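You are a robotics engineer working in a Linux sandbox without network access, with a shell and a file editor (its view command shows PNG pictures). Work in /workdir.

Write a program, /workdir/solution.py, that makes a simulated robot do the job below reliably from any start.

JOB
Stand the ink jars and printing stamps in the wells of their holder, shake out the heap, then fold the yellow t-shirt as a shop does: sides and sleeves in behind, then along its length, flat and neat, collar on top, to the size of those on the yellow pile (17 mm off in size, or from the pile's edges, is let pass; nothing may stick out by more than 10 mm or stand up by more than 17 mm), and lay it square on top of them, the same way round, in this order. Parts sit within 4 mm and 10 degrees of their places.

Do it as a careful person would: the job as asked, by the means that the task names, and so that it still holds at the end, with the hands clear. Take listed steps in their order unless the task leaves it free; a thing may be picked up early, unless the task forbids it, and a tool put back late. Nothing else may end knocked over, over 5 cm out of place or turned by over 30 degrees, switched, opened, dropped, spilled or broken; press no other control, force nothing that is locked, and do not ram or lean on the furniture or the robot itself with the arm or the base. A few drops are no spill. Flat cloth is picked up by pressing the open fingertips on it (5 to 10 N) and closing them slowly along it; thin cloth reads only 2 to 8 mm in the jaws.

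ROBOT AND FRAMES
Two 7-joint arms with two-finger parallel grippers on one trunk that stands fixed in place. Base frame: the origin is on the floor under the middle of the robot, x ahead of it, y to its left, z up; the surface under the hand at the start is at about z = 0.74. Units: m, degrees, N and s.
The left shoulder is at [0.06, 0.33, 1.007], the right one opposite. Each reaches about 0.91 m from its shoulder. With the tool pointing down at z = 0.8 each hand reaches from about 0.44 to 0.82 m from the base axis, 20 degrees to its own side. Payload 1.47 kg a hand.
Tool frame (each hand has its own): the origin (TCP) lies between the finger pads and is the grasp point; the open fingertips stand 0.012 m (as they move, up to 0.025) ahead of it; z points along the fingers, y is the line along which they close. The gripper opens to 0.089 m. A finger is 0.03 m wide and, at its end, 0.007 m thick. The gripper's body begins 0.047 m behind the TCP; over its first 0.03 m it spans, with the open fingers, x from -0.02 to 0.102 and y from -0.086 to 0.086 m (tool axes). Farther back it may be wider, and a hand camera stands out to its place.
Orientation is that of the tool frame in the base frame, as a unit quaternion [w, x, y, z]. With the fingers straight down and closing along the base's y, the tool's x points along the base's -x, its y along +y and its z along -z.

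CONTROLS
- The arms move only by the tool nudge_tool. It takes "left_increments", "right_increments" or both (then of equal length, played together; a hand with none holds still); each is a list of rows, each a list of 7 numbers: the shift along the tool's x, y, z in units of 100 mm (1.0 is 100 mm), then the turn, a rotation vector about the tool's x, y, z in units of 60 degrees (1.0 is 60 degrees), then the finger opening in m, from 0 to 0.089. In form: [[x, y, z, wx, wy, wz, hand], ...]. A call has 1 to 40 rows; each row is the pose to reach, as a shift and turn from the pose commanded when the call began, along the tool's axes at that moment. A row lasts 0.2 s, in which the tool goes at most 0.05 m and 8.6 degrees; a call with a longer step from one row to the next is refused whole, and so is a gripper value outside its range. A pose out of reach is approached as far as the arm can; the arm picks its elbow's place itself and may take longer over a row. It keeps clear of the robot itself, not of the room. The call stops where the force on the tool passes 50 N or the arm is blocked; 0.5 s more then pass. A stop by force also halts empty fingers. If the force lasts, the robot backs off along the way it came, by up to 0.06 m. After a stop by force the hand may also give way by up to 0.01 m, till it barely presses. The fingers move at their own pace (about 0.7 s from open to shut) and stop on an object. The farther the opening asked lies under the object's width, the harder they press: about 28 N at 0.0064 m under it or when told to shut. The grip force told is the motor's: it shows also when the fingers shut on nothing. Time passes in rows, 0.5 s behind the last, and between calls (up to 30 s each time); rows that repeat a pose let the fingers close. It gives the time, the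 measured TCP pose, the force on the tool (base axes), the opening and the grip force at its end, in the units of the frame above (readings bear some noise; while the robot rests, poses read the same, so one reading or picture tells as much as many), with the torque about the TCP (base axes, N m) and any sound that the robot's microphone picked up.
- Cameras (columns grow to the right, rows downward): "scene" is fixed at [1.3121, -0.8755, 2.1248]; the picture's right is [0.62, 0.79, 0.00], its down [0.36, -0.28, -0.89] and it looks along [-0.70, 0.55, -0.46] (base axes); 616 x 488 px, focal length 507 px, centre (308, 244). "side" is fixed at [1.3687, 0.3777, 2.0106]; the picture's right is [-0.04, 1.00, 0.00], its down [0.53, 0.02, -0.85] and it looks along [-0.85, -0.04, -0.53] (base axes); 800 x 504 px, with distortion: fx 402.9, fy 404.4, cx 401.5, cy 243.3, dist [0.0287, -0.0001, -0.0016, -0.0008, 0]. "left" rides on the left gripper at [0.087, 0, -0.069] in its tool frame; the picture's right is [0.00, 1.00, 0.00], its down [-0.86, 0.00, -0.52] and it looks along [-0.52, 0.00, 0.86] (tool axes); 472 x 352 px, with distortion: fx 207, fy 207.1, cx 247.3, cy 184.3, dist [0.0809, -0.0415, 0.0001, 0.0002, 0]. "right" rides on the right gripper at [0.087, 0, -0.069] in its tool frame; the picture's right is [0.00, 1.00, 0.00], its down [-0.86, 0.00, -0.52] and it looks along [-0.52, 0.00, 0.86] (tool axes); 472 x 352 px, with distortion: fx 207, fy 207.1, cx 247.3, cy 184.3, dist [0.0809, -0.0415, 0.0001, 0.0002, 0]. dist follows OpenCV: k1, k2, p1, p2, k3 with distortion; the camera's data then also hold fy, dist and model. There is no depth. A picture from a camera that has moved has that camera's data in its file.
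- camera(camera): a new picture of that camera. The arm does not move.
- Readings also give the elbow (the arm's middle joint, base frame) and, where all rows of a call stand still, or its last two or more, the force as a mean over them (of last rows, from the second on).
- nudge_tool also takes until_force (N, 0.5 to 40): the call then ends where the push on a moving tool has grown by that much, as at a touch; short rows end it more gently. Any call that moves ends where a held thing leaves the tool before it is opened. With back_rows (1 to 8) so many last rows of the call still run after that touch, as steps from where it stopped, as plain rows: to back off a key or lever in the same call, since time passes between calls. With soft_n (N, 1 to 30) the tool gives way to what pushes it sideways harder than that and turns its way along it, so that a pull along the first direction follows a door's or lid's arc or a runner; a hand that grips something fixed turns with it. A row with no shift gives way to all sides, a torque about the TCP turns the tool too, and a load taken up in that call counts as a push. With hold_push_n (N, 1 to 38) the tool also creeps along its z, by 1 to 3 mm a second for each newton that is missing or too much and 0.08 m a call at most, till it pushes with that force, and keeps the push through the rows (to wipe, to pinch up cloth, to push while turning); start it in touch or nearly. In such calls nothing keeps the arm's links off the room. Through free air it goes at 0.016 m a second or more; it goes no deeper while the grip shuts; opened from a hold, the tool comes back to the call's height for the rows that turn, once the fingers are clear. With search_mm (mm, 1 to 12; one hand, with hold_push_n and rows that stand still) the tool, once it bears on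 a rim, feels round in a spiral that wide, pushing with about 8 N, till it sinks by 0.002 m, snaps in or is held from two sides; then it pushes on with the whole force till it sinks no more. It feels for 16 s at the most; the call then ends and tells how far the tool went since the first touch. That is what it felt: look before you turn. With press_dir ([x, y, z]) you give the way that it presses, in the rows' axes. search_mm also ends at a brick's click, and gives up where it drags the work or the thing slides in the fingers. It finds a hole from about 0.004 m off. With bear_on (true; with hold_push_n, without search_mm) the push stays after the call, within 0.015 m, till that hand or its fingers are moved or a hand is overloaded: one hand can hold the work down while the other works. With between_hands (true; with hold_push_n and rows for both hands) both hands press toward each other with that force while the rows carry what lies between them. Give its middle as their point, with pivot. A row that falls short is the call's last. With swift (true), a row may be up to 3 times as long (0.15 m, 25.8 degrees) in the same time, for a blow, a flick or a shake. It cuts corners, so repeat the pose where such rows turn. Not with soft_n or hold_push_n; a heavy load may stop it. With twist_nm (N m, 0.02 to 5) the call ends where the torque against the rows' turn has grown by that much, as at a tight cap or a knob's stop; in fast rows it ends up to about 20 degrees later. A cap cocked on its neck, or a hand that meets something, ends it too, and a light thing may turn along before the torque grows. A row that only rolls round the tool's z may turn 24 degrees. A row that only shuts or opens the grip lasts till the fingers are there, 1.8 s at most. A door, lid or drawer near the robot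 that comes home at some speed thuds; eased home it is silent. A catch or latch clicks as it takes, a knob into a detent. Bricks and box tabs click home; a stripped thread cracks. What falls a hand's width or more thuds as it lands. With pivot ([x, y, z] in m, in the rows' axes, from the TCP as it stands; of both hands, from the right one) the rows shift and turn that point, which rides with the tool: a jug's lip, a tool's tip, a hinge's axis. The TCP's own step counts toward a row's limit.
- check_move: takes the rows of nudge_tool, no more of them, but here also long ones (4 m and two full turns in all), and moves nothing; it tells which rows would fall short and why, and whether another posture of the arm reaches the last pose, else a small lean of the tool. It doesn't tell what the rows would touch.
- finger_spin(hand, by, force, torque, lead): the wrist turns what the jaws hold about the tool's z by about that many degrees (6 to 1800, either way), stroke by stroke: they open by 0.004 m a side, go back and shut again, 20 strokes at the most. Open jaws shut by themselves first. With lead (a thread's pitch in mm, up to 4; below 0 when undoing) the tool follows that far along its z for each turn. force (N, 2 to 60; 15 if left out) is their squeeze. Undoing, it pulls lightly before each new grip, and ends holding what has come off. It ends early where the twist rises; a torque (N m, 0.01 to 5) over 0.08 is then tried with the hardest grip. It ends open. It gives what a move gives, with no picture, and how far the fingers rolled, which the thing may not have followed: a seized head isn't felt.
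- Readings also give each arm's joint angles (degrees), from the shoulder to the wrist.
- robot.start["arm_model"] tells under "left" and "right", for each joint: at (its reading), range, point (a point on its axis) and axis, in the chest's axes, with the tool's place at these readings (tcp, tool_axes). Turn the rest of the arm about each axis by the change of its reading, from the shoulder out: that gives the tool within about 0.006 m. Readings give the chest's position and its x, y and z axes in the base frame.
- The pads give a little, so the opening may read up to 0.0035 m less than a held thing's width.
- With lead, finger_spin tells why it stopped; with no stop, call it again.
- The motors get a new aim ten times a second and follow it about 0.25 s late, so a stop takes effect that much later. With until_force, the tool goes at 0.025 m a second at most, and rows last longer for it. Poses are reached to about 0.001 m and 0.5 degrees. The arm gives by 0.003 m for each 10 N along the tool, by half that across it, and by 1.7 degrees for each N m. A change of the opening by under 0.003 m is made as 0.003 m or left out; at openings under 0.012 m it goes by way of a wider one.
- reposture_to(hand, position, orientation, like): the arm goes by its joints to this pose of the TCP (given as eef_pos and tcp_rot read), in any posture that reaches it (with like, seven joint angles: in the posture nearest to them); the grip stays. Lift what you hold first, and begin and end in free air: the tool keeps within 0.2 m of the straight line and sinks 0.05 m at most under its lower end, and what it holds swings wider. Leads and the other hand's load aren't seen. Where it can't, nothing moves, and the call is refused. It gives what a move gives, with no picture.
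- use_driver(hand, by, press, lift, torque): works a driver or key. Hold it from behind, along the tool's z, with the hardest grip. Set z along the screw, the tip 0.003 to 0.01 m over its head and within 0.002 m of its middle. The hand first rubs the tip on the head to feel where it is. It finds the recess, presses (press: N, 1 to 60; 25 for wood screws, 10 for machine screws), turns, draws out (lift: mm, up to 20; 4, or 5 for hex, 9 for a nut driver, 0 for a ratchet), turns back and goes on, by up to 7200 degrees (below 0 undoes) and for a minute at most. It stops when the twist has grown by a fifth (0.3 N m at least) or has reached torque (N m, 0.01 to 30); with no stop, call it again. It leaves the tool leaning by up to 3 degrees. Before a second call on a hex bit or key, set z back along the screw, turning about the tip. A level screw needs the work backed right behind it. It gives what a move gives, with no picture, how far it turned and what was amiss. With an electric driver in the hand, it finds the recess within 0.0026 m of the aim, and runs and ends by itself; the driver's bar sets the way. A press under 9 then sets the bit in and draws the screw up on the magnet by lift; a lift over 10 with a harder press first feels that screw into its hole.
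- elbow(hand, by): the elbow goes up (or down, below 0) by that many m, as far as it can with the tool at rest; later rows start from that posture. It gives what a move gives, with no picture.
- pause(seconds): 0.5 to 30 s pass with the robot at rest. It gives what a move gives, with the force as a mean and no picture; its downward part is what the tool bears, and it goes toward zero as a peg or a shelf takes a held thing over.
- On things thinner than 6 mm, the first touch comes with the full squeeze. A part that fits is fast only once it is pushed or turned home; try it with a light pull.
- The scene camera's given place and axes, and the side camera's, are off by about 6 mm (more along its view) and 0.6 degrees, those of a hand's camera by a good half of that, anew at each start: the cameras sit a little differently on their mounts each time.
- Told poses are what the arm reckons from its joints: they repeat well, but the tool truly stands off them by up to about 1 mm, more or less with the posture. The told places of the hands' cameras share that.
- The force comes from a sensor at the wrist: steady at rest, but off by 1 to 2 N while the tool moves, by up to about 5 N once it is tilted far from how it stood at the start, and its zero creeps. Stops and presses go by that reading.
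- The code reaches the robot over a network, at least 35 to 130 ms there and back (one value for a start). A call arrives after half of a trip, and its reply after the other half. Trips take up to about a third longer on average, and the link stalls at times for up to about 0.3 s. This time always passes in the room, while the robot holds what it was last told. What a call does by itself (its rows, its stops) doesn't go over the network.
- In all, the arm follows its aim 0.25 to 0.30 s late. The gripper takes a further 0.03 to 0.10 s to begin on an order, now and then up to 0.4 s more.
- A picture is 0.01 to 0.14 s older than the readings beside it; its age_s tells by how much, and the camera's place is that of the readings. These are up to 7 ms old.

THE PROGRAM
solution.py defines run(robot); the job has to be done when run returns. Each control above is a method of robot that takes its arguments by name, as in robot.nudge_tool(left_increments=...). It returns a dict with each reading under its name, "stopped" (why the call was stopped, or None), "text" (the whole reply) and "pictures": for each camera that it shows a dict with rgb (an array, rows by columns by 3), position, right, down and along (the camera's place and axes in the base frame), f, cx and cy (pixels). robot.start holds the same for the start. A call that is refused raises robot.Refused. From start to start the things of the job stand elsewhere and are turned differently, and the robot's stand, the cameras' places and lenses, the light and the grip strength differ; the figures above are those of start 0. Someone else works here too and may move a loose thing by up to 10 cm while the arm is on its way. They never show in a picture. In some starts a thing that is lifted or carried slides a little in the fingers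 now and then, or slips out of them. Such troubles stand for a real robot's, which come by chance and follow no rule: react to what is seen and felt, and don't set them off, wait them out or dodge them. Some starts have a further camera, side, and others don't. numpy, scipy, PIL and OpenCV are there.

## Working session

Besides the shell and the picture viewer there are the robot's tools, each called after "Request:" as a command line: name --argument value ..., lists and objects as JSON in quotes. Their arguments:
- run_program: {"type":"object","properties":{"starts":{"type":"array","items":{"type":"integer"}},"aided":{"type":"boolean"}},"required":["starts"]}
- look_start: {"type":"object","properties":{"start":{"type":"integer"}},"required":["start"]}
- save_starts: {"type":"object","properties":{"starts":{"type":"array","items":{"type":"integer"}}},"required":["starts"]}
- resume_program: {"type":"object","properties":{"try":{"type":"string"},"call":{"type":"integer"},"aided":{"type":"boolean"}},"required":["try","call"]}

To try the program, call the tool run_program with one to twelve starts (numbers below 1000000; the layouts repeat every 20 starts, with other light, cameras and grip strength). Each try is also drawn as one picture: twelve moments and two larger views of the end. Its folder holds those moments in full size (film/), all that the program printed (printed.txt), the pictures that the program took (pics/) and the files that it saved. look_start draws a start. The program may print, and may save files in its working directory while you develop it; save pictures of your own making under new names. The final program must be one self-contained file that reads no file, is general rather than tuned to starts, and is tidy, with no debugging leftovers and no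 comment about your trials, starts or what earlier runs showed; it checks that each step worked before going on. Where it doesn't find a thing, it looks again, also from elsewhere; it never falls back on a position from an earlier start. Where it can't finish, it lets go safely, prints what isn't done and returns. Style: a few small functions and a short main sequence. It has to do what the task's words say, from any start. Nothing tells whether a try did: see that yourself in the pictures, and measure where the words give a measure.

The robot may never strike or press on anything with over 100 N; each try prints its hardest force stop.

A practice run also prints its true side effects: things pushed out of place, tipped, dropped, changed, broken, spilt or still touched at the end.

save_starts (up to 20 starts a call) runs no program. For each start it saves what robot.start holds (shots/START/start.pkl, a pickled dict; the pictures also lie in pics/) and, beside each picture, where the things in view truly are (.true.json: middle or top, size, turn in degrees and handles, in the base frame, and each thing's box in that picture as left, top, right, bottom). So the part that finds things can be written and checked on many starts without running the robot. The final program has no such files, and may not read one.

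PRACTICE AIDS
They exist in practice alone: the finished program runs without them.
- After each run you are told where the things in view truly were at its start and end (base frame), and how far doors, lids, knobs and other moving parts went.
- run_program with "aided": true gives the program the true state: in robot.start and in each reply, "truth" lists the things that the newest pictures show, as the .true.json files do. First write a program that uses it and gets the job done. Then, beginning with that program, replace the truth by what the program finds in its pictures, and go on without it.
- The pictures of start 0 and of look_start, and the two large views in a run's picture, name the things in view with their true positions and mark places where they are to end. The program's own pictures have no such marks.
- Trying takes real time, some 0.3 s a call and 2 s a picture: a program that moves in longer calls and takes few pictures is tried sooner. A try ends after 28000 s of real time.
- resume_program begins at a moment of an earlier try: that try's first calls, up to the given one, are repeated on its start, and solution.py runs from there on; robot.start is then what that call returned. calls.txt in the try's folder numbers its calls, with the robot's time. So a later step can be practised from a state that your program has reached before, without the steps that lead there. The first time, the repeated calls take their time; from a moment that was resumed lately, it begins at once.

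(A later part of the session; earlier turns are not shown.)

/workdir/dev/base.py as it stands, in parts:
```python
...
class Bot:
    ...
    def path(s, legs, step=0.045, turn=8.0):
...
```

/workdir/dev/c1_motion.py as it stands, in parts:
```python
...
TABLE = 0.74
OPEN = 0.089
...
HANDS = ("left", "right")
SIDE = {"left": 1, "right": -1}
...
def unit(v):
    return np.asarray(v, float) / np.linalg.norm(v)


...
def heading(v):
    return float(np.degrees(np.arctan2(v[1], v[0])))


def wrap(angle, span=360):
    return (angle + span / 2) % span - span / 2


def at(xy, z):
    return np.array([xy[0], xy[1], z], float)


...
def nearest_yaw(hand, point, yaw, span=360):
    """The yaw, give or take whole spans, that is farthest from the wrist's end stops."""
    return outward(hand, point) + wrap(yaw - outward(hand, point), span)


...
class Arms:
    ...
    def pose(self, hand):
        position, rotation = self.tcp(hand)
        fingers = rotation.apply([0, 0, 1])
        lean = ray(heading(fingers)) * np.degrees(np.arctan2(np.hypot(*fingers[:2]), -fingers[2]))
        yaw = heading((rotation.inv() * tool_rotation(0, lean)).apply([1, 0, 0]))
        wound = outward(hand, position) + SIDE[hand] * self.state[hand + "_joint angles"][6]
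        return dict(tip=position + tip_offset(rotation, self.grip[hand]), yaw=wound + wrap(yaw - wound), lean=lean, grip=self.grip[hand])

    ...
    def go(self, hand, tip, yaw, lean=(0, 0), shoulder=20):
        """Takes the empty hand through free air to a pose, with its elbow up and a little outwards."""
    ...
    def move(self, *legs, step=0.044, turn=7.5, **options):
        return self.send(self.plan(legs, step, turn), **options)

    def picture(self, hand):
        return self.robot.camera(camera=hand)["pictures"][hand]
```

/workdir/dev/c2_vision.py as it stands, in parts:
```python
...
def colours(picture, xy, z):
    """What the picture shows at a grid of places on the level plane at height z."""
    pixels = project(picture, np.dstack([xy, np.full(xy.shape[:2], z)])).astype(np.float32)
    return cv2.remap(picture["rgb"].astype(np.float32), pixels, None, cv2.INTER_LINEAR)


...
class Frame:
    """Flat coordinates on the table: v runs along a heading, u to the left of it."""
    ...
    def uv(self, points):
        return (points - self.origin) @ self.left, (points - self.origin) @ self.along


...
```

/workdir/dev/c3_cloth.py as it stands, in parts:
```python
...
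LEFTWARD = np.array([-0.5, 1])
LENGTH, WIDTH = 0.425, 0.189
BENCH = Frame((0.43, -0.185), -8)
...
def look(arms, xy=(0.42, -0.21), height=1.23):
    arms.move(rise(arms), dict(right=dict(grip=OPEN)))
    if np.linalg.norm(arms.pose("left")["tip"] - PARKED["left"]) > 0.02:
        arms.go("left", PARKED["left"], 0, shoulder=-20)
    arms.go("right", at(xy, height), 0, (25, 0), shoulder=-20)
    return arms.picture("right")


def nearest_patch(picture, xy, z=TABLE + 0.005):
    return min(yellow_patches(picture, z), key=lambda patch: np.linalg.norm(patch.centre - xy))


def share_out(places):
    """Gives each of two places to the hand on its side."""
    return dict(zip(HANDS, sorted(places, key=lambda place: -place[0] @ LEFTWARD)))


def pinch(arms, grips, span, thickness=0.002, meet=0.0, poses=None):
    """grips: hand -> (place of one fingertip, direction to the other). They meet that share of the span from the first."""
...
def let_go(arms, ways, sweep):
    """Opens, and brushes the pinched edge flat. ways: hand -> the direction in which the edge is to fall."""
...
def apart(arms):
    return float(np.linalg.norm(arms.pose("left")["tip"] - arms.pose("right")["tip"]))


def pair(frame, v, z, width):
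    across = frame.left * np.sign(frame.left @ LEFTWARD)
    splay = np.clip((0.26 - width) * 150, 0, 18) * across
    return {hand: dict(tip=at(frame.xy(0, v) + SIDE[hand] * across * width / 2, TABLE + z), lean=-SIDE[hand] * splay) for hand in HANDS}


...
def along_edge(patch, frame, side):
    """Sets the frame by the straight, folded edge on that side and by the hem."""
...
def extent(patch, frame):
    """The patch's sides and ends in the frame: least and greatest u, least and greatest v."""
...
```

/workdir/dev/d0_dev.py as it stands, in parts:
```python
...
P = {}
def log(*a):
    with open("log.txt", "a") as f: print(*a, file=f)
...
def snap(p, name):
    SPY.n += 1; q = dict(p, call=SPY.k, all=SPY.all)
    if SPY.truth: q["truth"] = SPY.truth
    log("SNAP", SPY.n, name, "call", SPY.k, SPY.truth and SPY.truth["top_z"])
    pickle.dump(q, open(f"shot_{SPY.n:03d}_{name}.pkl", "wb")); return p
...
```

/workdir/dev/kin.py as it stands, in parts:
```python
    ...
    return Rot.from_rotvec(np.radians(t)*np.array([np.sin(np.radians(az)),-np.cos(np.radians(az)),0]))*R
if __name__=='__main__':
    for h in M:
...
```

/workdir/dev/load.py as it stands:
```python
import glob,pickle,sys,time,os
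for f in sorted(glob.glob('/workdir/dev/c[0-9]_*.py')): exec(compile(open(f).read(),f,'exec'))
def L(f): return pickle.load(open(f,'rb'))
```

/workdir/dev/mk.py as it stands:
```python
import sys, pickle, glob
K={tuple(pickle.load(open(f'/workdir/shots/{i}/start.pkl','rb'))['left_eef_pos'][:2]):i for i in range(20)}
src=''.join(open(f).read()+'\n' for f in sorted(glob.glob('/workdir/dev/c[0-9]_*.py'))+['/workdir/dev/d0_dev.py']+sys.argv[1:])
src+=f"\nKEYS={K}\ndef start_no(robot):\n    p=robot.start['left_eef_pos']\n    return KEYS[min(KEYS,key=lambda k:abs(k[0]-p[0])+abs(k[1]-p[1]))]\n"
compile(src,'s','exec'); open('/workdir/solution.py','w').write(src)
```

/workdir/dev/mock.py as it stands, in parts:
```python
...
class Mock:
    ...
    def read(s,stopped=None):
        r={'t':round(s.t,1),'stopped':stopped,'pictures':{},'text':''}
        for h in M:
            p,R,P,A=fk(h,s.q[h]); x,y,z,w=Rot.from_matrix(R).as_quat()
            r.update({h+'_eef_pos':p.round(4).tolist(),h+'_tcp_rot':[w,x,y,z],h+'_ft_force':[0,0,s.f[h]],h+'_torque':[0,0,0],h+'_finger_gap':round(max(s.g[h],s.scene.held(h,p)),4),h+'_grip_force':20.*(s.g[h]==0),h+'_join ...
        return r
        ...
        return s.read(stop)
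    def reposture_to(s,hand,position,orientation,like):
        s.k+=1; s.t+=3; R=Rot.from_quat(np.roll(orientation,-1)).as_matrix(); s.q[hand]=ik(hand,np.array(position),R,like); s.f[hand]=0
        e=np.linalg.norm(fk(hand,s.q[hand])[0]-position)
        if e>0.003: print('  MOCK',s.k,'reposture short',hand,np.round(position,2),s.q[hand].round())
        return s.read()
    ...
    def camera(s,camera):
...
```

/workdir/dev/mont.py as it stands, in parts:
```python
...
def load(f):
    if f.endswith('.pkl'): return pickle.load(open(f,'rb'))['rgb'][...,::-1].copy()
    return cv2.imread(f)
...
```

```bash
cd /workdir; ls v | tail -20; ls runs/009_start9; grep -v '^  \[' runs/009_start9/log.txt; python3 dev/omont.py v/a.png 0.8 runs/009_start9; python3 - <<'E'
import cv2,numpy as np
im=cv2.imread('/workdir/v/a.png'); print(im.shape)
n=im.shape[1]//288
W=288
T=[im[:,i*W:(i+1)*W] for i in range(n)]
while len(T)%4: T.append(T[0]*0)
cv2.imwrite('/workdir/v/a.png',np.vstack([np.hstack(T[i:i+4]) for i in range(0,len(T),4)]))
E
```

```text
a.png
b.png
c.png
m.png
m_left.png
m_right.png
m_scene.png
m_side.png
calls.txt
film
film.png
log.txt
pics
printed.txt
shot_001_pile0.pkl
shot_002_heap.pkl
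shot_003_A.pkl
shot_004_B.pkl
shot_005_F.pkl
shot_006_S.pkl
shot_007_L.pkl
shot_008_raw.pkl
shot_009_raw.pkl
shot_010_pile1.pkl
shot_011_raw.pkl
solution.py
SNAP 1 pile0 call 4 0.851
SNAP 2 heap call 7 0.851
taut 0.478
SNAP 3 A call 23 0.771
A misfit 0.0012 course 180 width 0.316 print 0.162
SNAP 4 B call 37 0.775
B misfit 0.0006 course 174 width 0.317 print 0.171
shoulder 0.37 neck -0.02 0.011
taut 0.36
SNAP 5 F call 52 0.764
F [ 0.63509984 -0.20290211] 171.4353600728815
second [[0.125, 0.022], [0.202, 0.285]]
SNAP 6 S call 65 0.775
strip [-0.093  0.094 -0.008  0.425]
SNAP 7 L call 78 0.784
packet [0.189 0.229]
SNAP 8 raw call 84 0.784
SNAP 9 raw call 88 1.012
SNAP 10 pile1 call 94 0.828
SNAP 11 raw call 96 0.828
(264, 3168, 3)
```

View /workdir/v/a.png

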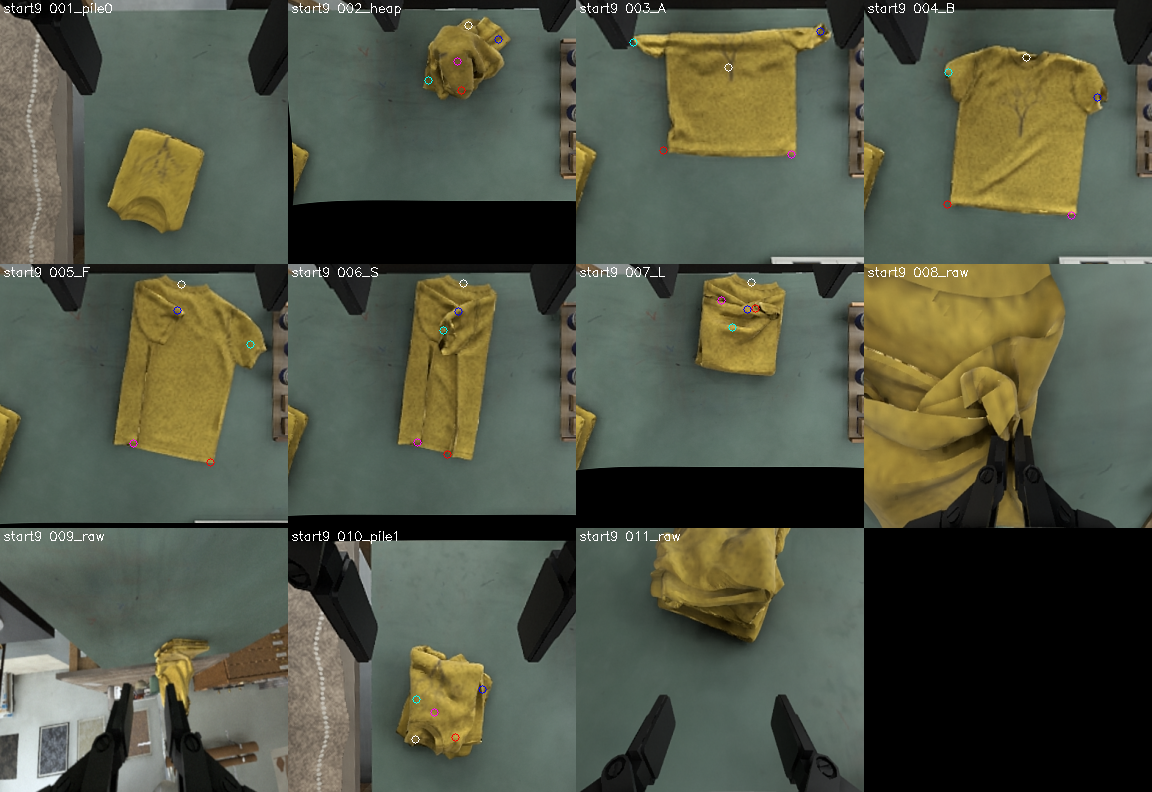

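View /workdir/start0/pics/000_scene.png

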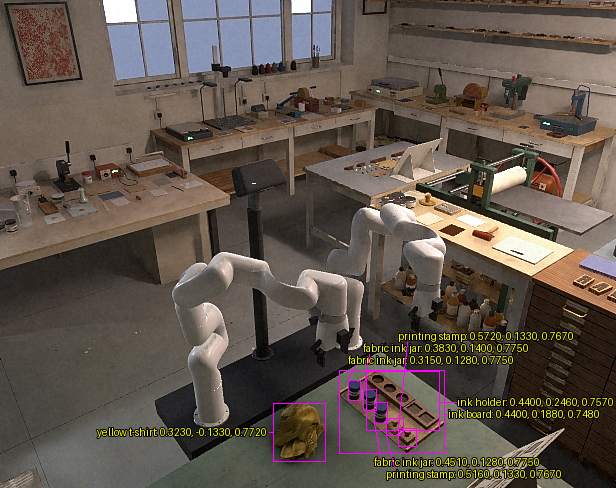

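```bash
cd /workdir
python3 - <<'E'
import pickle,json,glob
p=pickle.load(open('runs/009_start9/shot_010_pile1.pkl','rb'))
for x in p['all']: print(x)
for n in range(20):
    seen={}
    for f in glob.glob(f'shots/{n}/pics/*.true.json'):
        d=json.load(open(f))
        for x in (d if isinstance(d,list) else d.get('things',[])):
            if x['name'].startswith('folded'): seen[x['centre'][2]]=(x['centre'],x['yaw'])
    print(n,sorted(seen.values(),key=lambda a:a[0][2]))
E
for d in runs/009_*; do echo $d $(grep SNAP $d/log.txt | awk '{print $3"="$6}' | grep -E '^(A|B|F|S|L|pile1)='); done; cat runs/009_start9/calls.txt | sed -n 60,68p | cut -c1-200; nproc
```

```text
{'name': 'fabric ink jar', 'centre': [0.315, 0.128, 0.775], 'size': [0.045, 0.045, 0.06], 'yaw': -90.0, 'tilt': 0, 'foot_top_z': [0.745, 0.805]}
{'name': 'fabric ink jar', 'centre': [0.383, 0.14, 0.775], 'size': [0.045, 0.045, 0.06], 'yaw': -90.0, 'tilt': 0, 'foot_top_z': [0.745, 0.805]}
{'name': 'fabric ink jar', 'centre': [0.451, 0.128, 0.775], 'size': [0.045, 0.045, 0.06], 'yaw': -90.0, 'tilt': 0, 'foot_top_z': [0.745, 0.805]}
{'name': 'printing stamp', 'centre': [0.516, 0.133, 0.767], 'size': [0.041, 0.041, 0.044], 'yaw': -90.0, 'tilt': 0, 'foot_top_z': [0.745, 0.789]}
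{'name': 'printing stamp', 'centre': [0.572, 0.133, 0.767], 'size': [0.041, 0.041, 0.044], 'yaw': -90.0, 'tilt': 0, 'foot_top_z': [0.745, 0.789]}
{'name': 'yellow t-shirt', 'centre': [0.594, -0.655, 0.797], 'corners': [[0.695, -0.747, 0.795], [0.699, -0.576, 0.791], [0.562, -0.548, 0.784], [0.491, -0.725, 0.809]], 'top_z': 0.828, 'own_corners': [[0.693, -0.622, 0.783], [0.632, -0.675, 0.786], [0.573, -0.553, 0.783], [0.6, -0.718, 0.794]], 'lies_open': 0.25, 'neck': [0.698, -0.721, 0.787]}
{'name': 'ink holder', 'centre': [0.44, 0.246, 0.757], 'size': [0.066, 0.3, 0.024], 'yaw': -90.0, 'tilt': 0, 'foot_top_z': [0.745, 0.769]}
{'name': 'ink board', 'centre': [0.44, 0.188, 0.748], 'size': [0.19, 0.34, 0.017], 'yaw': -90.0, 'tilt': 0, 'foot_top_z': [0.74, 0.757]}
{'name': 'folded yellow t-shirt', 'centre': [0.621, -0.659, 0.771], 'size': [0.189, 0.229, 0.021], 'yaw': -109.0, 'tilt': 0, 'foot_top_z': [0.761, 0.782]}
{'name': 'folded yellow t-shirt', 'centre': [0.619, -0.654, 0.75], 'size': [0.189, 0.229, 0.021], 'yaw': -111.0, 'tilt': 0, 'foot_top_z': [0.738, 0.762]}
0 []
1 []
2 []
3 []
4 []
5 []
6 []
7 []
8 []
9 []
10 []
11 []
12 []
13 []
14 []
15 []
16 []
17 []
18 []
19 []
runs/009_start0 A=0.768 B=0.765 F=0.784 S=0.784 L=0.793 pile1=0.843
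runs/009_start1 A=0.768 B=0.771 F=0.765 S=0.777 L=0.799 pile1=0.838
runs/009_start10 A=0.771 B=0.775 F=0.77 S=0.781 L=0.796 pile1=0.841
runs/009_start11 A=0.77 B=0.776 F=0.769 S=0.789 L=0.788 pile1=0.843
runs/009_start2 A=0.781 B=0.771 F=0.767 S=0.777 L=0.791 pile1=0.852
runs/009_start3 A=0.804
runs/009_start4 A=0.783 B=0.77 F=0.772 S=0.78 L=0.795 pile1=0.834
runs/009_start5 A=0.771 B=0.776 F=0.773 S=0.778 L=0.799 pile1=0.857
runs/009_start6 A=0.772
runs/009_start7 A=0.767 B=0.771 F=0.766 S=0.773 L=0.792 pile1=0.846
runs/009_start8 A=0.829
runs/009_start9 A=0.771 B=0.775 F=0.764 S=0.775 L=0.784 pile1=0.828
60 132.4 s nudge_tool
61 135.0 s nudge_tool
62 136.8 s nudge_tool
63 139.6 s reposture_to
64 141.7 s reposture_to
65 141.8 s camera
66 144.2 s reposture_to
67 147.9 s reposture_to
68 149.9 s nudge_tool
2
```

```bash
cd /workdir; cat > dev/c4_pile.py <<'E'

# ---------------------------------------------------------------- the pile

def take_shoulders(arms, patch, frame, thickness=0.003):
    """Pinches both shoulders. Tells how far the pinches lie from the collar's end of the patch and from its other end."""
    u0, u1, v0, v1 = extent(patch, frame)
    u, v = frame.uv(patch.points)
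    columns = u0 + 0.024, u1 - 0.024
    row = np.mean([v[abs(u - column) < 0.006].max() for column in columns]) - P.get("sbite", 0.045)
    grips = share_out([(frame.xy(column, row), frame.along) for column in columns])
    across = unit(grips["left"][0] - grips["right"][0])
    pinch(arms, grips, P.get("sspan", 0.04), thickness,
          poses={hand: dict(yaw=nearest_yaw(hand, grips[hand][0], heading(SIDE[hand] * across)), lean=-SIDE[hand] * 10 * across) for hand in HANDS})
    return v1 - row, row - v0


def lay_folded(arms, frame, above, below, base):
    """The shirt hangs by its shoulders. Lays its lower half towards the frame's origin and the upper half back over it."""
    width, end = apart(arms), DEPTH - above
    hem = below - end - 0.012

    def leg(v, z):
        return pair(frame, v, base + z, width)

    high = leg(hem + 0.01, below + 0.04)
    for hand in HANDS:
        high[hand]["yaw"] = arms.pose(hand)["yaw"] + wrap(frame.course + 90 - arms.pose(hand)["yaw"], 180)
    arms.move({hand: dict(tip=at(arms.pose(hand)["tip"], TABLE + base + 0.08)) for hand in HANDS}, high, {"rows": 4})
    if P.get("lshakes"):
        arms.move(*(leg(hem + 0.01, below + z) for z in (0.11, 0.03) * P["lshakes"]), {"rows": 4}, step=0.12, swift=True)
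    fixed("hang")
    arms.move(leg(hem + 0.005, below + 0.01), leg(hem - 0.025, below - 0.012), leg(-0.015, end + 0.008), step=0.025)
    fixed("mid")
    arms.move(*(leg(end * v, 0.018 + end * z) for v, z in ((0.3, 0.8), (0.62, 0.52), (0.87, 0.2), (1, 0))), step=0.025)
    fixed("low")
    let_go(arms, {hand: frame.along for hand in HANDS}, P.get("ssweep", 0.03))


def slide_pile(arms, pile, goal):
    """Pushes the pile by the side of its lower shirt, along a smooth curve, from one frame to the other."""
    side = np.sign((goal.origin - pile.origin) @ pile.left)
    reach = np.linalg.norm(goal.origin - pile.origin) / 3
    knots = np.array([pile.origin, pile.origin + side * reach * pile.left, goal.origin - side * reach * goal.left, goal.origin])
    yaw = nearest_yaw("right", pile.origin, pile.course - side * 90)

    def behind(share, gap=0.0, z=0.005):
        weights = np.array([(1 - share) ** 2, 2 * share * (1 - share), share ** 2])
        centre, way = weights @ (knots[:3] + share * np.diff(knots, axis=0)), unit(weights @ np.diff(knots, axis=0))
        return dict(tip=at(centre - way * (WIDTH / 2 + 0.014 + gap), TABLE + z), yaw=yaw + wrap(heading(-way) - yaw), lean=15 * way)

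    arms.go("right", **behind(0, 0.02, 0.14))
    arms.move(dict(right=dict(behind(0, 0.02), grip=OPEN)))
    arms.move(*(dict(right=behind(share)) for share in np.linspace(0, 1, 8)), step=0.02)
    arms.move(dict(right=behind(1, 0.02)), dict(right=behind(1, 0.02, 0.14)))
E
sed -i 's/^LENGTH, WIDTH = 0.425, 0.189/LENGTH, WIDTH, DEPTH = 0.425, 0.189, 0.229/' dev/c3_cloth.py
cat >> dev/d0_dev.py <<'E'
def fixed(name):
    if P.get("fixed"):
        for cam in P["fixed"]:
            try: snap(SPY.camera(camera=cam)["pictures"][cam], "raw" + name)
            except SPY.Refused: pass
def stereo(arms, xy, name, height=1.0):
    xy = np.asarray(xy)
    a = look(arms, xy + [-0.03, 0.04], height)
    arms.move(dict(right=dict(tip=at(xy + [-0.03, -0.04], height))))
    b = arms.picture("right")
    snap(dict(b, mate=a), name); return b
E
cat > dev/e6.py <<'E'
def body(arms, n):
    P["fixed"] = ["scene"]
    frame = Frame((0.635, -0.203), 171.4)
    patch = nearest_patch(stereo(arms, (0.43, -0.18), "S", 1.1), (0.45, -0.2), TABLE + 0.008)
    frame = along_edge(patch, frame, -1 if frame.left[1] > 0 else 1)
    above, below = take_shoulders(arms, patch, frame); log("above, below", above, below)
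    goal = Frame((0.33, -0.15), 0)
    lay_folded(arms, goal, above, below, 0)
    patch = nearest_patch(stereo(arms, goal.xy(0, 0.11), "L"), (0.45, -0.2), TABLE + 0.015)
    log("packet", np.round(extent(patch, goal), 3))
    P["fixed"] = None
    snap(look(arms, (0.55, -0.62), 1.1), "pile0"); pile = arms.robot.pile
    pile = Frame(pile["centre"][:2], pile["yaw"] + 90); near = Frame((0.47, -0.38), 20)
    slide_pile(arms, pile, near)
    snap(look(arms, near.origin, 1.1), "near"); log([x for x in arms.robot.all if x["name"].startswith("folded")])
    p2 = arms.robot.pile
    slide_pile(arms, Frame(p2["centre"][:2], p2["yaw"] + 90), pile)
    snap(look(arms, (0.55, -0.62), 1.1), "pile1"); log([x for x in arms.robot.all if x["name"].startswith("folded")])
E
python3 dev/mk.py dev/e6.py; cat dev/m3.py
```

```text
import sys,os; sys.path[:0]=['/workdir/dev','/workdir']
from mock import *
import solution as S
os.makedirs('/tmp/m',exist_ok=True); os.chdir('/tmp/m')
def place(P,o,head):
    a=base.ray(head); s=base.ray(head+90); return np.array([[*(np.array(o)+u*s+v*a),0.745] for u,v in P])
half=[(.155,0),(.155,.26),(.20,.245),(.245,.337),(.16,.385),(.05,.42)]
full=half+[(-u,v) for u,v in half[::-1]]
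box=lambda a,b:[(.094,a),(.094,b),(-.094,b),(-.094,a)]
Ash=[(.155,0),(.155,.245),(.25,.26),(.25,.3),(-.25,.3),(-.25,.26),(-.155,.245),(-.155,0)]
class Sc:
    def held(s,h,p): return .004
    def show(s):
        f=sys._getframe()
        while f.f_code.co_name!='body': f=f.f_back
        v=f.f_locals; st=v.get('stage','heap'); near=v.get('near',True)
        pile={'name':'folded','centre':[(.46,.65)[n%2],(-.63,-.74)[n//2%2],.771],'yaw':(-56,-118)[n//4%2]}
        if st=='heap': P,o,hd=[(0,0),(.09,.11),(0,.24),(-.1,.1)],(.385,-.255),121
        elif st=='A' or st=='A2' and near: P,o,hd=Ash,(.53,-.2),180
        elif st=='A2': P,o,hd=Ash,(.46,-.22),0
        elif st=='B': P,o,hd=(full,(.70,-.21),174) if near else (full,(.25,-.145),-10)
        else:
            o,hd=v['frame'].origin,v['frame'].course; sd=v['side']
            P={'F':[(np.clip(u*sd,-.094,1)*sd,w) for u,w in full],'S':[(np.clip(u,-.094,.094),w) for u,w in full],'L':box(.19,.42)}[st]
        return [(place(P,o,hd),(150,115,25))],[pile]
for n in map(int,sys.argv[1:]):
    print('start',n); open('log.txt','w'); m=Mock(n,Sc()); S.run(m); print(m.t)
```

Request:
resume_program --try "009_start9" --call 65 --aided true

```text
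start 9: the program ran to its end; ended at 214 s after 42 calls; force stops 0; side effects: none; picture: runs/010_start9/film.png
truly, at the start (base frame, m): fabric ink jar middle [0.315, 0.128, 0.775], turned -90.0 degrees; fabric ink jar middle [0.383, 0.14, 0.775], turned -90.0 degrees; fabric ink jar middle [0.451, 0.128, 0.775], turned -90.0 degrees; printing stamp middle [0.516, 0.133, 0.767], turned -90.0 degrees; printing stamp middle [0.572, 0.133, 0.767], turned -90.0 degrees; yellow t-shirt middle [0.317, -0.151, 0.772], its own corners (two of the hem, then the upper outer ends) [[0.396, -0.147, 0.741], [0.324, -0.156, 0.741], [0.268, -0.053, 0.741], [0.372, -0.228, 0.741]], the middle of its top edge [0.233, -0.129, 0.745], 21% lying open; ink holder middle [0.44, 0.246, 0.757], turned -90.0 degrees; ink board middle [0.44, 0.188, 0.748], turned -90.0 degrees
truly, at the end (base frame, m): fabric ink jar middle [0.315, 0.128, 0.775], turned -90.0 degrees; fabric ink jar middle [0.383, 0.14, 0.775], turned -90.0 degrees; fabric ink jar middle [0.451, 0.128, 0.775], turned -90.0 degrees; printing stamp middle [0.516, 0.133, 0.767], turned -90.0 degrees; printing stamp middle [0.572, 0.133, 0.767], turned -90.0 degrees; yellow t-shirt middle [0.448, -0.135, 0.755], its own corners (two of the hem, then the upper outer ends) [[0.569, -0.107, 0.748], [0.553, -0.133, 0.755], [0.518, -0.192, 0.753], [0.393, -0.06, 0.751]], the middle of its top edge [0.54, -0.125, 0.757], 27% lying open; ink holder middle [0.44, 0.246, 0.757], turned -90.0 degrees; ink board middle [0.44, 0.188, 0.748], turned -90.0 degrees; folded yellow t-shirt middle [0.649, -0.672, 0.771], turned -96.0 degrees; folded yellow t-shirt middle [0.65, -0.667, 0.75], turned -112.0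 degrees
```

```bash
cd /workdir; grep -v '^  \[' runs/010_start9/log.txt | cut -c1-420; cat > dev/sheet.py <<'E'
import sys, glob, os, pickle, cv2, numpy as np
sys.path.insert(0,'/workdir/dev')
exec(open('/workdir/dev/load.py').read())
def hmap(p, c, half=0.17, res=0.002, z0=0.735, z1=0.85):
    xy=np.asarray(c)+np.stack(np.meshgrid(np.arange(-half,half,res),np.arange(-half,half,res),indexing='ij'),-1)
    zs=np.arange(z0,z1,0.002); S=[]
    for z in zs:
        a,b=[np.log(colours(q,xy,z).sum(2)+20) for q in (p,p['mate'])]
        a,b=[cv2.GaussianBlur(t,(0,0),0.6)-cv2.GaussianBlur(t,(0,0),3) for t in (a,b)]
        G=lambda t:cv2.GaussianBlur(t,(0,0),2.6)
        S.append(G(a*b)/np.sqrt(G(a*a)*G(b*b)+1e-9))
    S=gaussian_filter1d(np.array(S),0.8,axis=0); h=cv2.medianBlur(zs[S.argmax(0)].astype(np.float32),5)
    return xy,h,S.max(0)
def tile(f,size=340):
    p=L(f); T=[]
    if 'raw' in f: 
        im=p['rgb'][...,::-1]; T=[cv2.resize(im,(int(size*im.shape[1]/im.shape[0]),size),interpolation=cv2.INTER_AREA)]
    else:
        t=p.get('truth'); half=float(os.environ.get('H',0.24))
        c=t['centre'][:2] if t and not ('pile0' in f or 'near' in f) else (p['position']+p['along']*(0.76-p['position'][2])/p['along'][2])[:2]
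        z=t['centre'][2]+0.005 if t else 0.75
        res=2*half/size; xy=np.asarray(c)+np.stack(np.meshgrid(*[np.arange(size)*res-half]*2,indexing='ij'),-1)
        im=colours(p,xy,z); im=(im*min(2,200/np.percentile(im[...,0],97))).clip(0,255).astype(np.uint8)[...,::-1].copy()
        if t:
            for q,col in zip(t['own_corners']+[t['neck']],[(0,0,255),(255,0,255),(255,0,0),(255,255,0),(255,255,255)]): cv2.circle(im,(int((q[1]-c[1]+half)/res),int((q[0]-c[0]+half)/res)),3,col,1)
            cv2.putText(im,'%.3f'%t['top_z'],(3,size-5),0,0.42,(255,255,255),1)
        T=[im]
        if 'mate' in p and not os.environ.get('NOH'):
            xy,h,q=hmap(p,c,half); r,g,b=colours(p,xy,z).transpose(2,0,1); m=(r-b>0.42*r+4)
            base=0.782 if t and t['centre'][2]>0.775 else 0.74
            v=cv2.applyColorMap(((h-base)/0.05*255).clip(0,255).astype(np.uint8),cv2.COLORMAP_TURBO); v[~m]=0
            v=cv2.resize(v,(size,size)); k=cv2.erode(m.astype(np.uint8),np.ones((7,7)))>0
            if k.any(): cv2.putText(v,'p10/50/90/99 '+' '.join('%d'%(1000*(x-base)) for x in np.percentile(h[k],[10,50,90,99])),(3,size-5),0,0.42,(255,255,255),1)
            T.append(v)
    im=np.hstack(T); cv2.putText(im,f.split('/')[-2].split('start')[-1]+' '+os.path.basename(f)[5:-4],(3,12),0,0.42,(255,255,255),1); return im
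if __name__=='__main__':
    out,size,W=sys.argv[1],int(sys.argv[2]),int(sys.argv[3]); rows=[[]]
    for f in sys.argv[4:]:
        if f=='/': rows.append([]); continue
        im=tile(f,size)
        if sum(t.shape[1] for t in rows[-1])+im.shape[1]>W: rows.append([])
        rows[-1].append(im)
    rows=[np.hstack(r) for r in rows if r]; W=max(r.shape[1] for r in rows)
    cv2.imwrite(out,np.vstack([cv2.copyMakeBorder(r,0,0,0,W-r.shape[1],0) for r in rows]))
E
python3 dev/sheet.py v/a.png 340 1400 runs/010_start9/shot*.pkl
```

```text
SNAP 1 S call 5 0.775
above, below 0.051332588064433804 0.3845278646392349
SNAP 2 rawhang call 14 1.18
SNAP 3 rawmid call 16 0.943
SNAP 4 rawlow call 18 0.81
SNAP 5 L call 25 0.779
packet [-0.075  0.113  0.022  0.238]
SNAP 6 pile0 call 28 0.779
SNAP 7 near call 35 0.779
[{'name': 'folded yellow t-shirt', 'centre': [0.561, -0.371, 0.771], 'size': [0.189, 0.229, 0.021], 'yaw': -105.0, 'tilt': 0, 'foot_top_z': [0.761, 0.782]}, {'name': 'folded yellow t-shirt', 'centre': [0.551, -0.441, 0.75], 'size': [0.189, 0.229, 0.021], 'yaw': -122.0, 'tilt': 0, 'foot_top_z': [0.738, 0.762]}]
SNAP 8 pile1 call 42 0.779
[{'name': 'folded yellow t-shirt', 'centre': [0.649, -0.672, 0.771], 'size': [0.189, 0.229, 0.021], 'yaw': -96.0, 'tilt': 0, 'foot_top_z': [0.761, 0.782]}, {'name': 'folded yellow t-shirt', 'centre': [0.65, -0.667, 0.75], 'size': [0.189, 0.229, 0.021], 'yaw': -112.0, 'tilt': 0, 'foot_top_z': [0.738, 0.762]}]
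```

View /workdir/v/a.png

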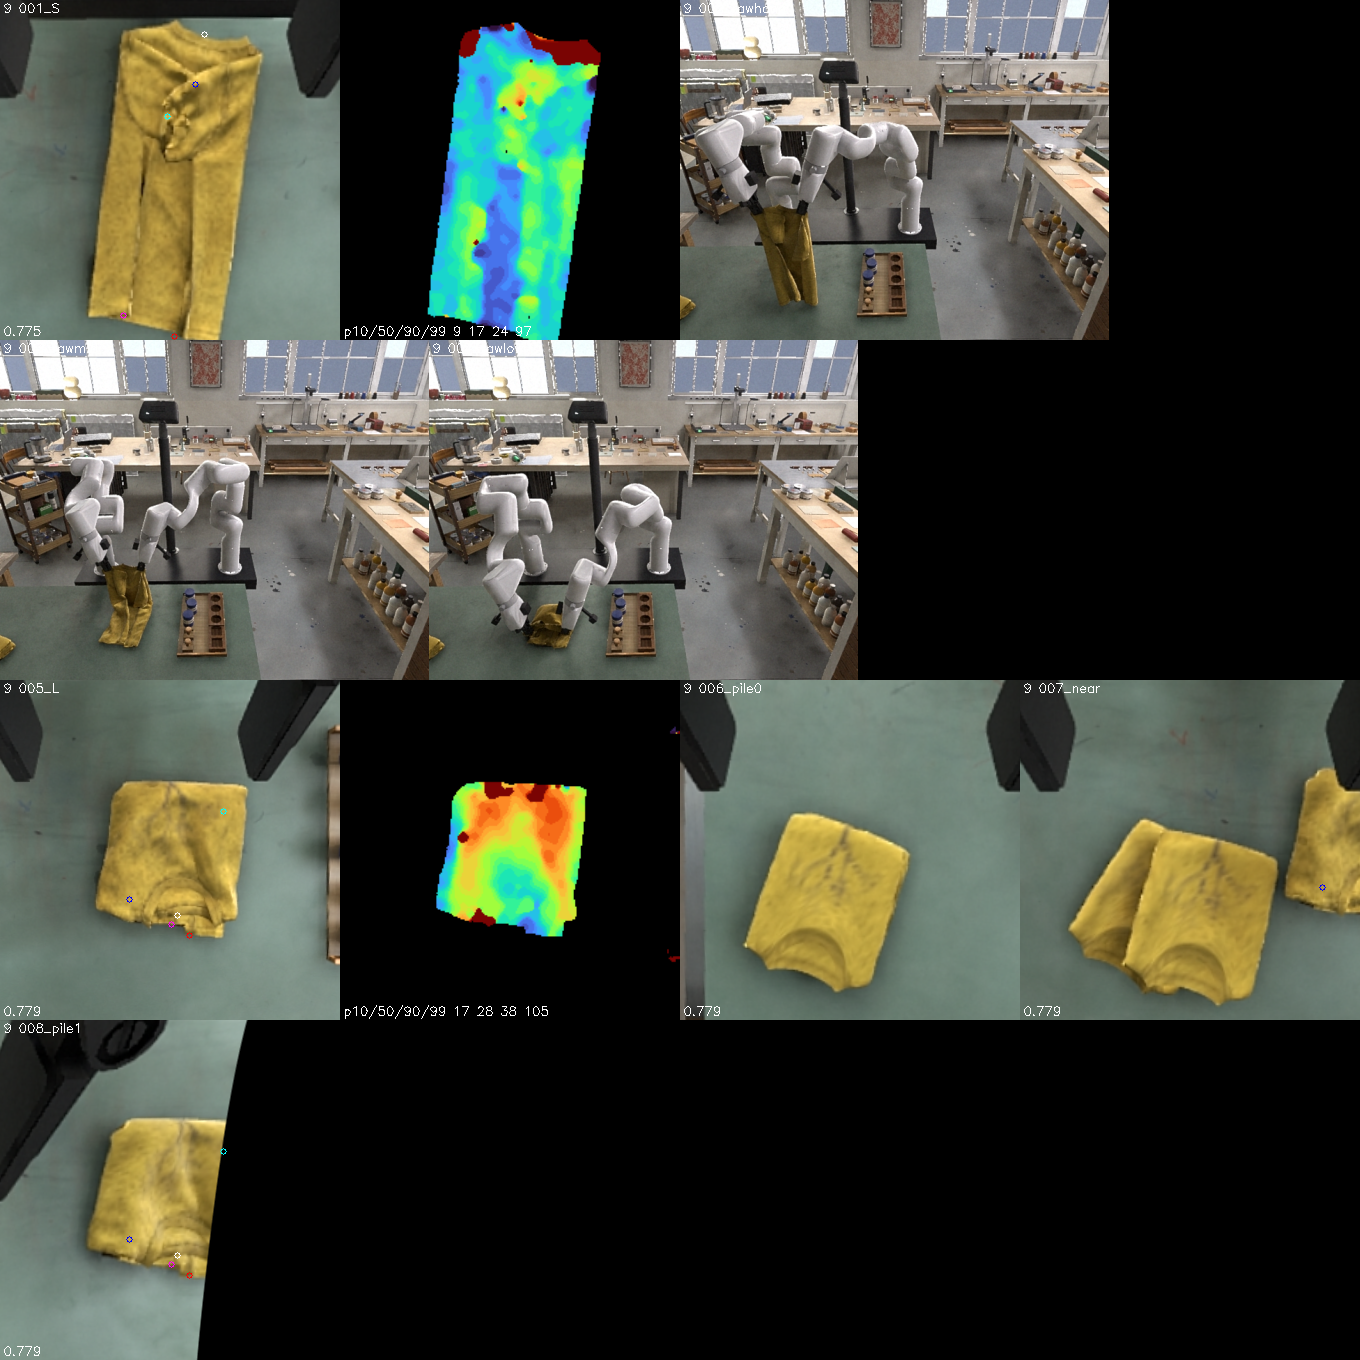

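```bash
cd /workdir; grep '^  \[' runs/010_start9/log.txt | sed -n '8,14p;24,40p' | cut -c1-230; ls runs/010_start9/film
```

```text
  [10 6s t=155.7 ] L[0.25,-0.089,0.77] g0.04 F[-0.5,0.7,4.0] q[54,16,11,138,8,18,139] R[0.238,-0.231,0.772] g0.0396 F[0.8,-1.4,4.7] q[10,-20,18,173,21,38,106]
  [11 6s t=156.5 ] L[0.251,-0.089,0.769] g0.0403 F[0.3,1.1,5.7] q[54,16,11,138,8,18,139] R[0.237,-0.231,0.772] g0.04 F[1.1,-1.4,5.0] q[10,-20,18,173,21,38,106]
  [12 14s t=158.3 ] L[0.266,-0.092,0.771] g0.0032 F[-2.3,0.5,6.9] q[51,17,11,136,9,19,136] R[0.254,-0.233,0.769] g0.0029 F[-2.0,0.7,8.7] q[7,-16,18,170,19,37,105]
  [13 28s t=162.4 ] L[0.533,-0.072,1.189] g0.0025 F[0.1,0.4,-1.1] q[34,22,1,57,14,85,126] R[0.533,-0.229,1.19] g0.0029 F[0.1,-0.4,-0.6] q[0,3,3,78,18,97,95]
  [15 27s t=166.9 ] L[0.316,-0.074,0.953] g0.0025 F[-0.1,0.4,-0.9] q[43,-7,11,132,18,42,132] R[0.316,-0.226,0.954] g0.0029 F[0.2,-0.3,-0.7] q[4,-43,4,157,23,66,87]
  [17 23s t=170.3 ] L[0.508,-0.074,0.787] g0.0029 F[-0.4,0.7,0.0] q[36,33,4,107,24,31,110] R[0.508,-0.228,0.785] g0.0029 F[-0.2,-0.2,-0.2] q[3,16,4,132,31,34,71]
  [19 19s t=173.2 ] L[0.55,-0.074,0.836] g0.0302 F[-0.5,0.0,-0.5] q[35,33,2,97,21,41,111] R[0.549,-0.227,0.834] g0.0299 F[-0.1,-0.4,-0.3] q[4,16,2,122,26,43,77]
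  [32 3s t=196.8 ] R[0.511,-0.503,0.885] g0.0889 F[0.0,-0.3,-0.6] q[-41,17,16,108,6,67,43]
  [33 2s t=197.8 ] L[0.4,0.26,1.025] g0.0302 F[-0.6,0.1,-0.2] q[6,-26,5,132,2,74,10] R[0.511,-0.503,0.896] g0.0889 F[0.2,-0.4,-0.3] q[-41,16,16,108,7,69,43]
  [34 3s t=199.9 ] R[0.465,-0.38,1.116] g0.0889 F[-0.4,-0.4,-0.5] q[-17,-33,6,131,9,57,-14]
  [36 3s t=201.9 ] R[0.595,-0.244,0.894] g0.0889 F[-0.4,0.3,-0.5] q[5,24,11,98,-19,68,-52]
  [37 5s t=203.6 ] R[0.595,-0.244,0.76] g0.0889 F[-0.2,-0.4,-0.4] q[6,35,9,103,-23,51,-45]
  [38 14s t=209.0 ] R[0.658,-0.554,0.761] g0.0889 F[0.0,-0.3,-0.4] q[-16,48,1,82,-20,53,-75]
  [39 2s t=210.8 ] R[0.664,-0.534,0.896] g0.0889 F[-0.1,-0.1,-0.1] q[-15,38,2,76,-17,68,-78]
  [40 2s t=211.8 ] L[0.4,0.26,1.025] g0.0302 F[-0.4,0.3,-0.2] q[6,-26,5,132,2,74,10] R[0.664,-0.535,0.895] g0.0889 F[-0.1,-0.1,-0.3] q[-15,38,2,76,-17,68,-78]
  [41 2s t=213.5 ] R[0.545,-0.62,1.117] g0.0889 F[-0.5,-0.6,-0.6] q[-56,1,20,99,17,60,-42]
00_0s.png
01_19s.png
02_38s.png
03_59s.png
04_77s.png
05_95s.png
06_109s.png
07_132s.png
08_158s.png
09_170s.png
10_190s.png
11_214s.png
```

View /workdir/runs/010_start9/film.png

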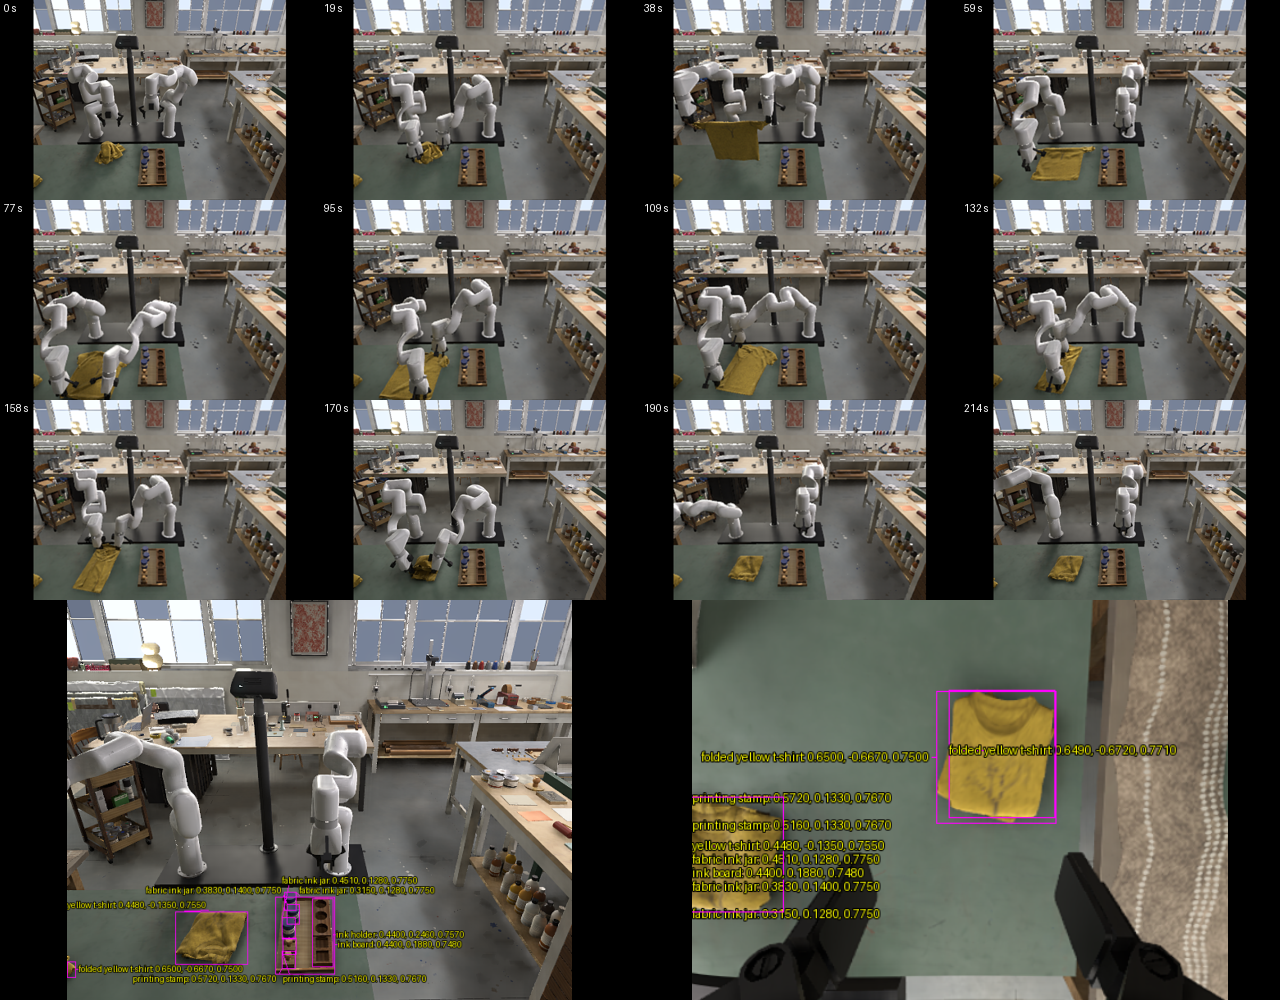

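```bash
cd /workdir; grep '^  \[' runs/010_start9/log.txt | sed -n '20,24p' | cut -c1-230; python3 - <<'E'
import pickle
for f in ('006_pile0','007_near','008_pile1'):
    p=pickle.load(open(f'runs/010_start9/shot_{f}.pkl','rb')); print([(x['centre'],x['yaw']) for x in p['all'] if x['name'].startswith('fold')])
import glob
for d in sorted(glob.glob('runs/009_*')):
    for f in glob.glob(d+'/*pile0.pkl'):
        p=pickle.load(open(f,'rb')); print(d[-7:],[(x['centre'],x['yaw']) for x in p['all'] if x['name'].startswith('fold')])
E
python3 - <<'E'
import cv2,pickle,numpy as np
a=pickle.load(open('/workdir/runs/009_start9/shot_011_raw.pkl','rb'))['rgb'][...,::-1]
b=pickle.load(open('/workdir/runs/010_start9/shot_007_near.pkl','rb'))['rgb'][...,::-1]
c=pickle.load(open('/workdir/runs/010_start9/shot_002_rawhang.pkl','rb'))['rgb'][...,::-1]
d=pickle.load(open('/workdir/runs/010_start9/shot_003_rawmid.pkl','rb'))['rgb'][...,::-1]
T=[cv2.resize(x,(420,420),interpolation=cv2.INTER_CUBIC) for x in (b[60:260,150:350],c[270:450,70:250],d[290:470,100:280])]
cv2.imwrite('/workdir/v/a.png',np.hstack(T))
E
```

```text
  [27 4s t=184.7 ] R[0.545,-0.62,1.116] g0.0889 F[-0.2,-0.4,-0.3] q[-52,1,16,99,16,60,-42]
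  [29 3s t=187.6 ] R[0.577,-0.782,0.901] g0.0889 F[0.1,-0.4,-0.6] q[-49,48,7,59,9,72,61]
  [30 2s t=189.9 ] R[0.577,-0.782,0.764] g0.0889 F[0.0,-0.6,-0.3] q[-48,60,6,59,10,63,58]
  [31 11s t=195.1 ] R[0.516,-0.488,0.768] g0.0907 F[5.6,-3.9,12.1] q[-38,27,15,117,6,46,42]
  [32 3s t=196.8 ] R[0.511,-0.503,0.885] g0.0889 F[0.0,-0.3,-0.6] q[-41,17,16,108,6,67,43]
[([0.621, -0.659, 0.771], -109.0), ([0.619, -0.654, 0.75], -111.0)]
[([0.561, -0.371, 0.771], -105.0), ([0.551, -0.441, 0.75], -122.0)]
[([0.649, -0.672, 0.771], -96.0), ([0.65, -0.667, 0.75], -112.0)]
_start0 [([0.56, -0.659, 0.771], -56.0), ([0.556, -0.661, 0.75], -58.0)]
_start1 [([0.603, -0.646, 0.771], -63.0), ([0.599, -0.647, 0.75], -65.0)]
start10 [([0.645, -0.7, 0.771], -103.0), ([0.643, -0.699, 0.75], -106.0)]
start11 [([0.595, -0.762, 0.771], -88.0), ([0.593, -0.759, 0.75], -91.0)]
_start2 [([0.583, -0.708, 0.771], -100.0), ([0.581, -0.709, 0.75], -102.0)]
_start3 [([0.58, -0.718, 0.771], -94.0), ([0.579, -0.718, 0.75], -97.0)]
_start4 [([0.596, -0.623, 0.771], -118.0), ([0.594, -0.614, 0.75], -121.0)]
_start5 [([0.57, -0.721, 0.771], -101.0), ([0.568, -0.722, 0.75], -103.0)]
_start6 [([0.515, -0.738, 0.771], -90.0), ([0.513, -0.735, 0.75], -93.0)]
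_start7 [([0.451, -0.678, 0.771], -106.0), ([0.449, -0.675, 0.75], -108.0)]
_start8 [([0.659, -0.695, 0.771], -69.0), ([0.657, -0.69, 0.75], -72.0)]
_start9 [([0.621, -0.659, 0.771], -109.0), ([0.619, -0.654, 0.75], -111.0)]
```

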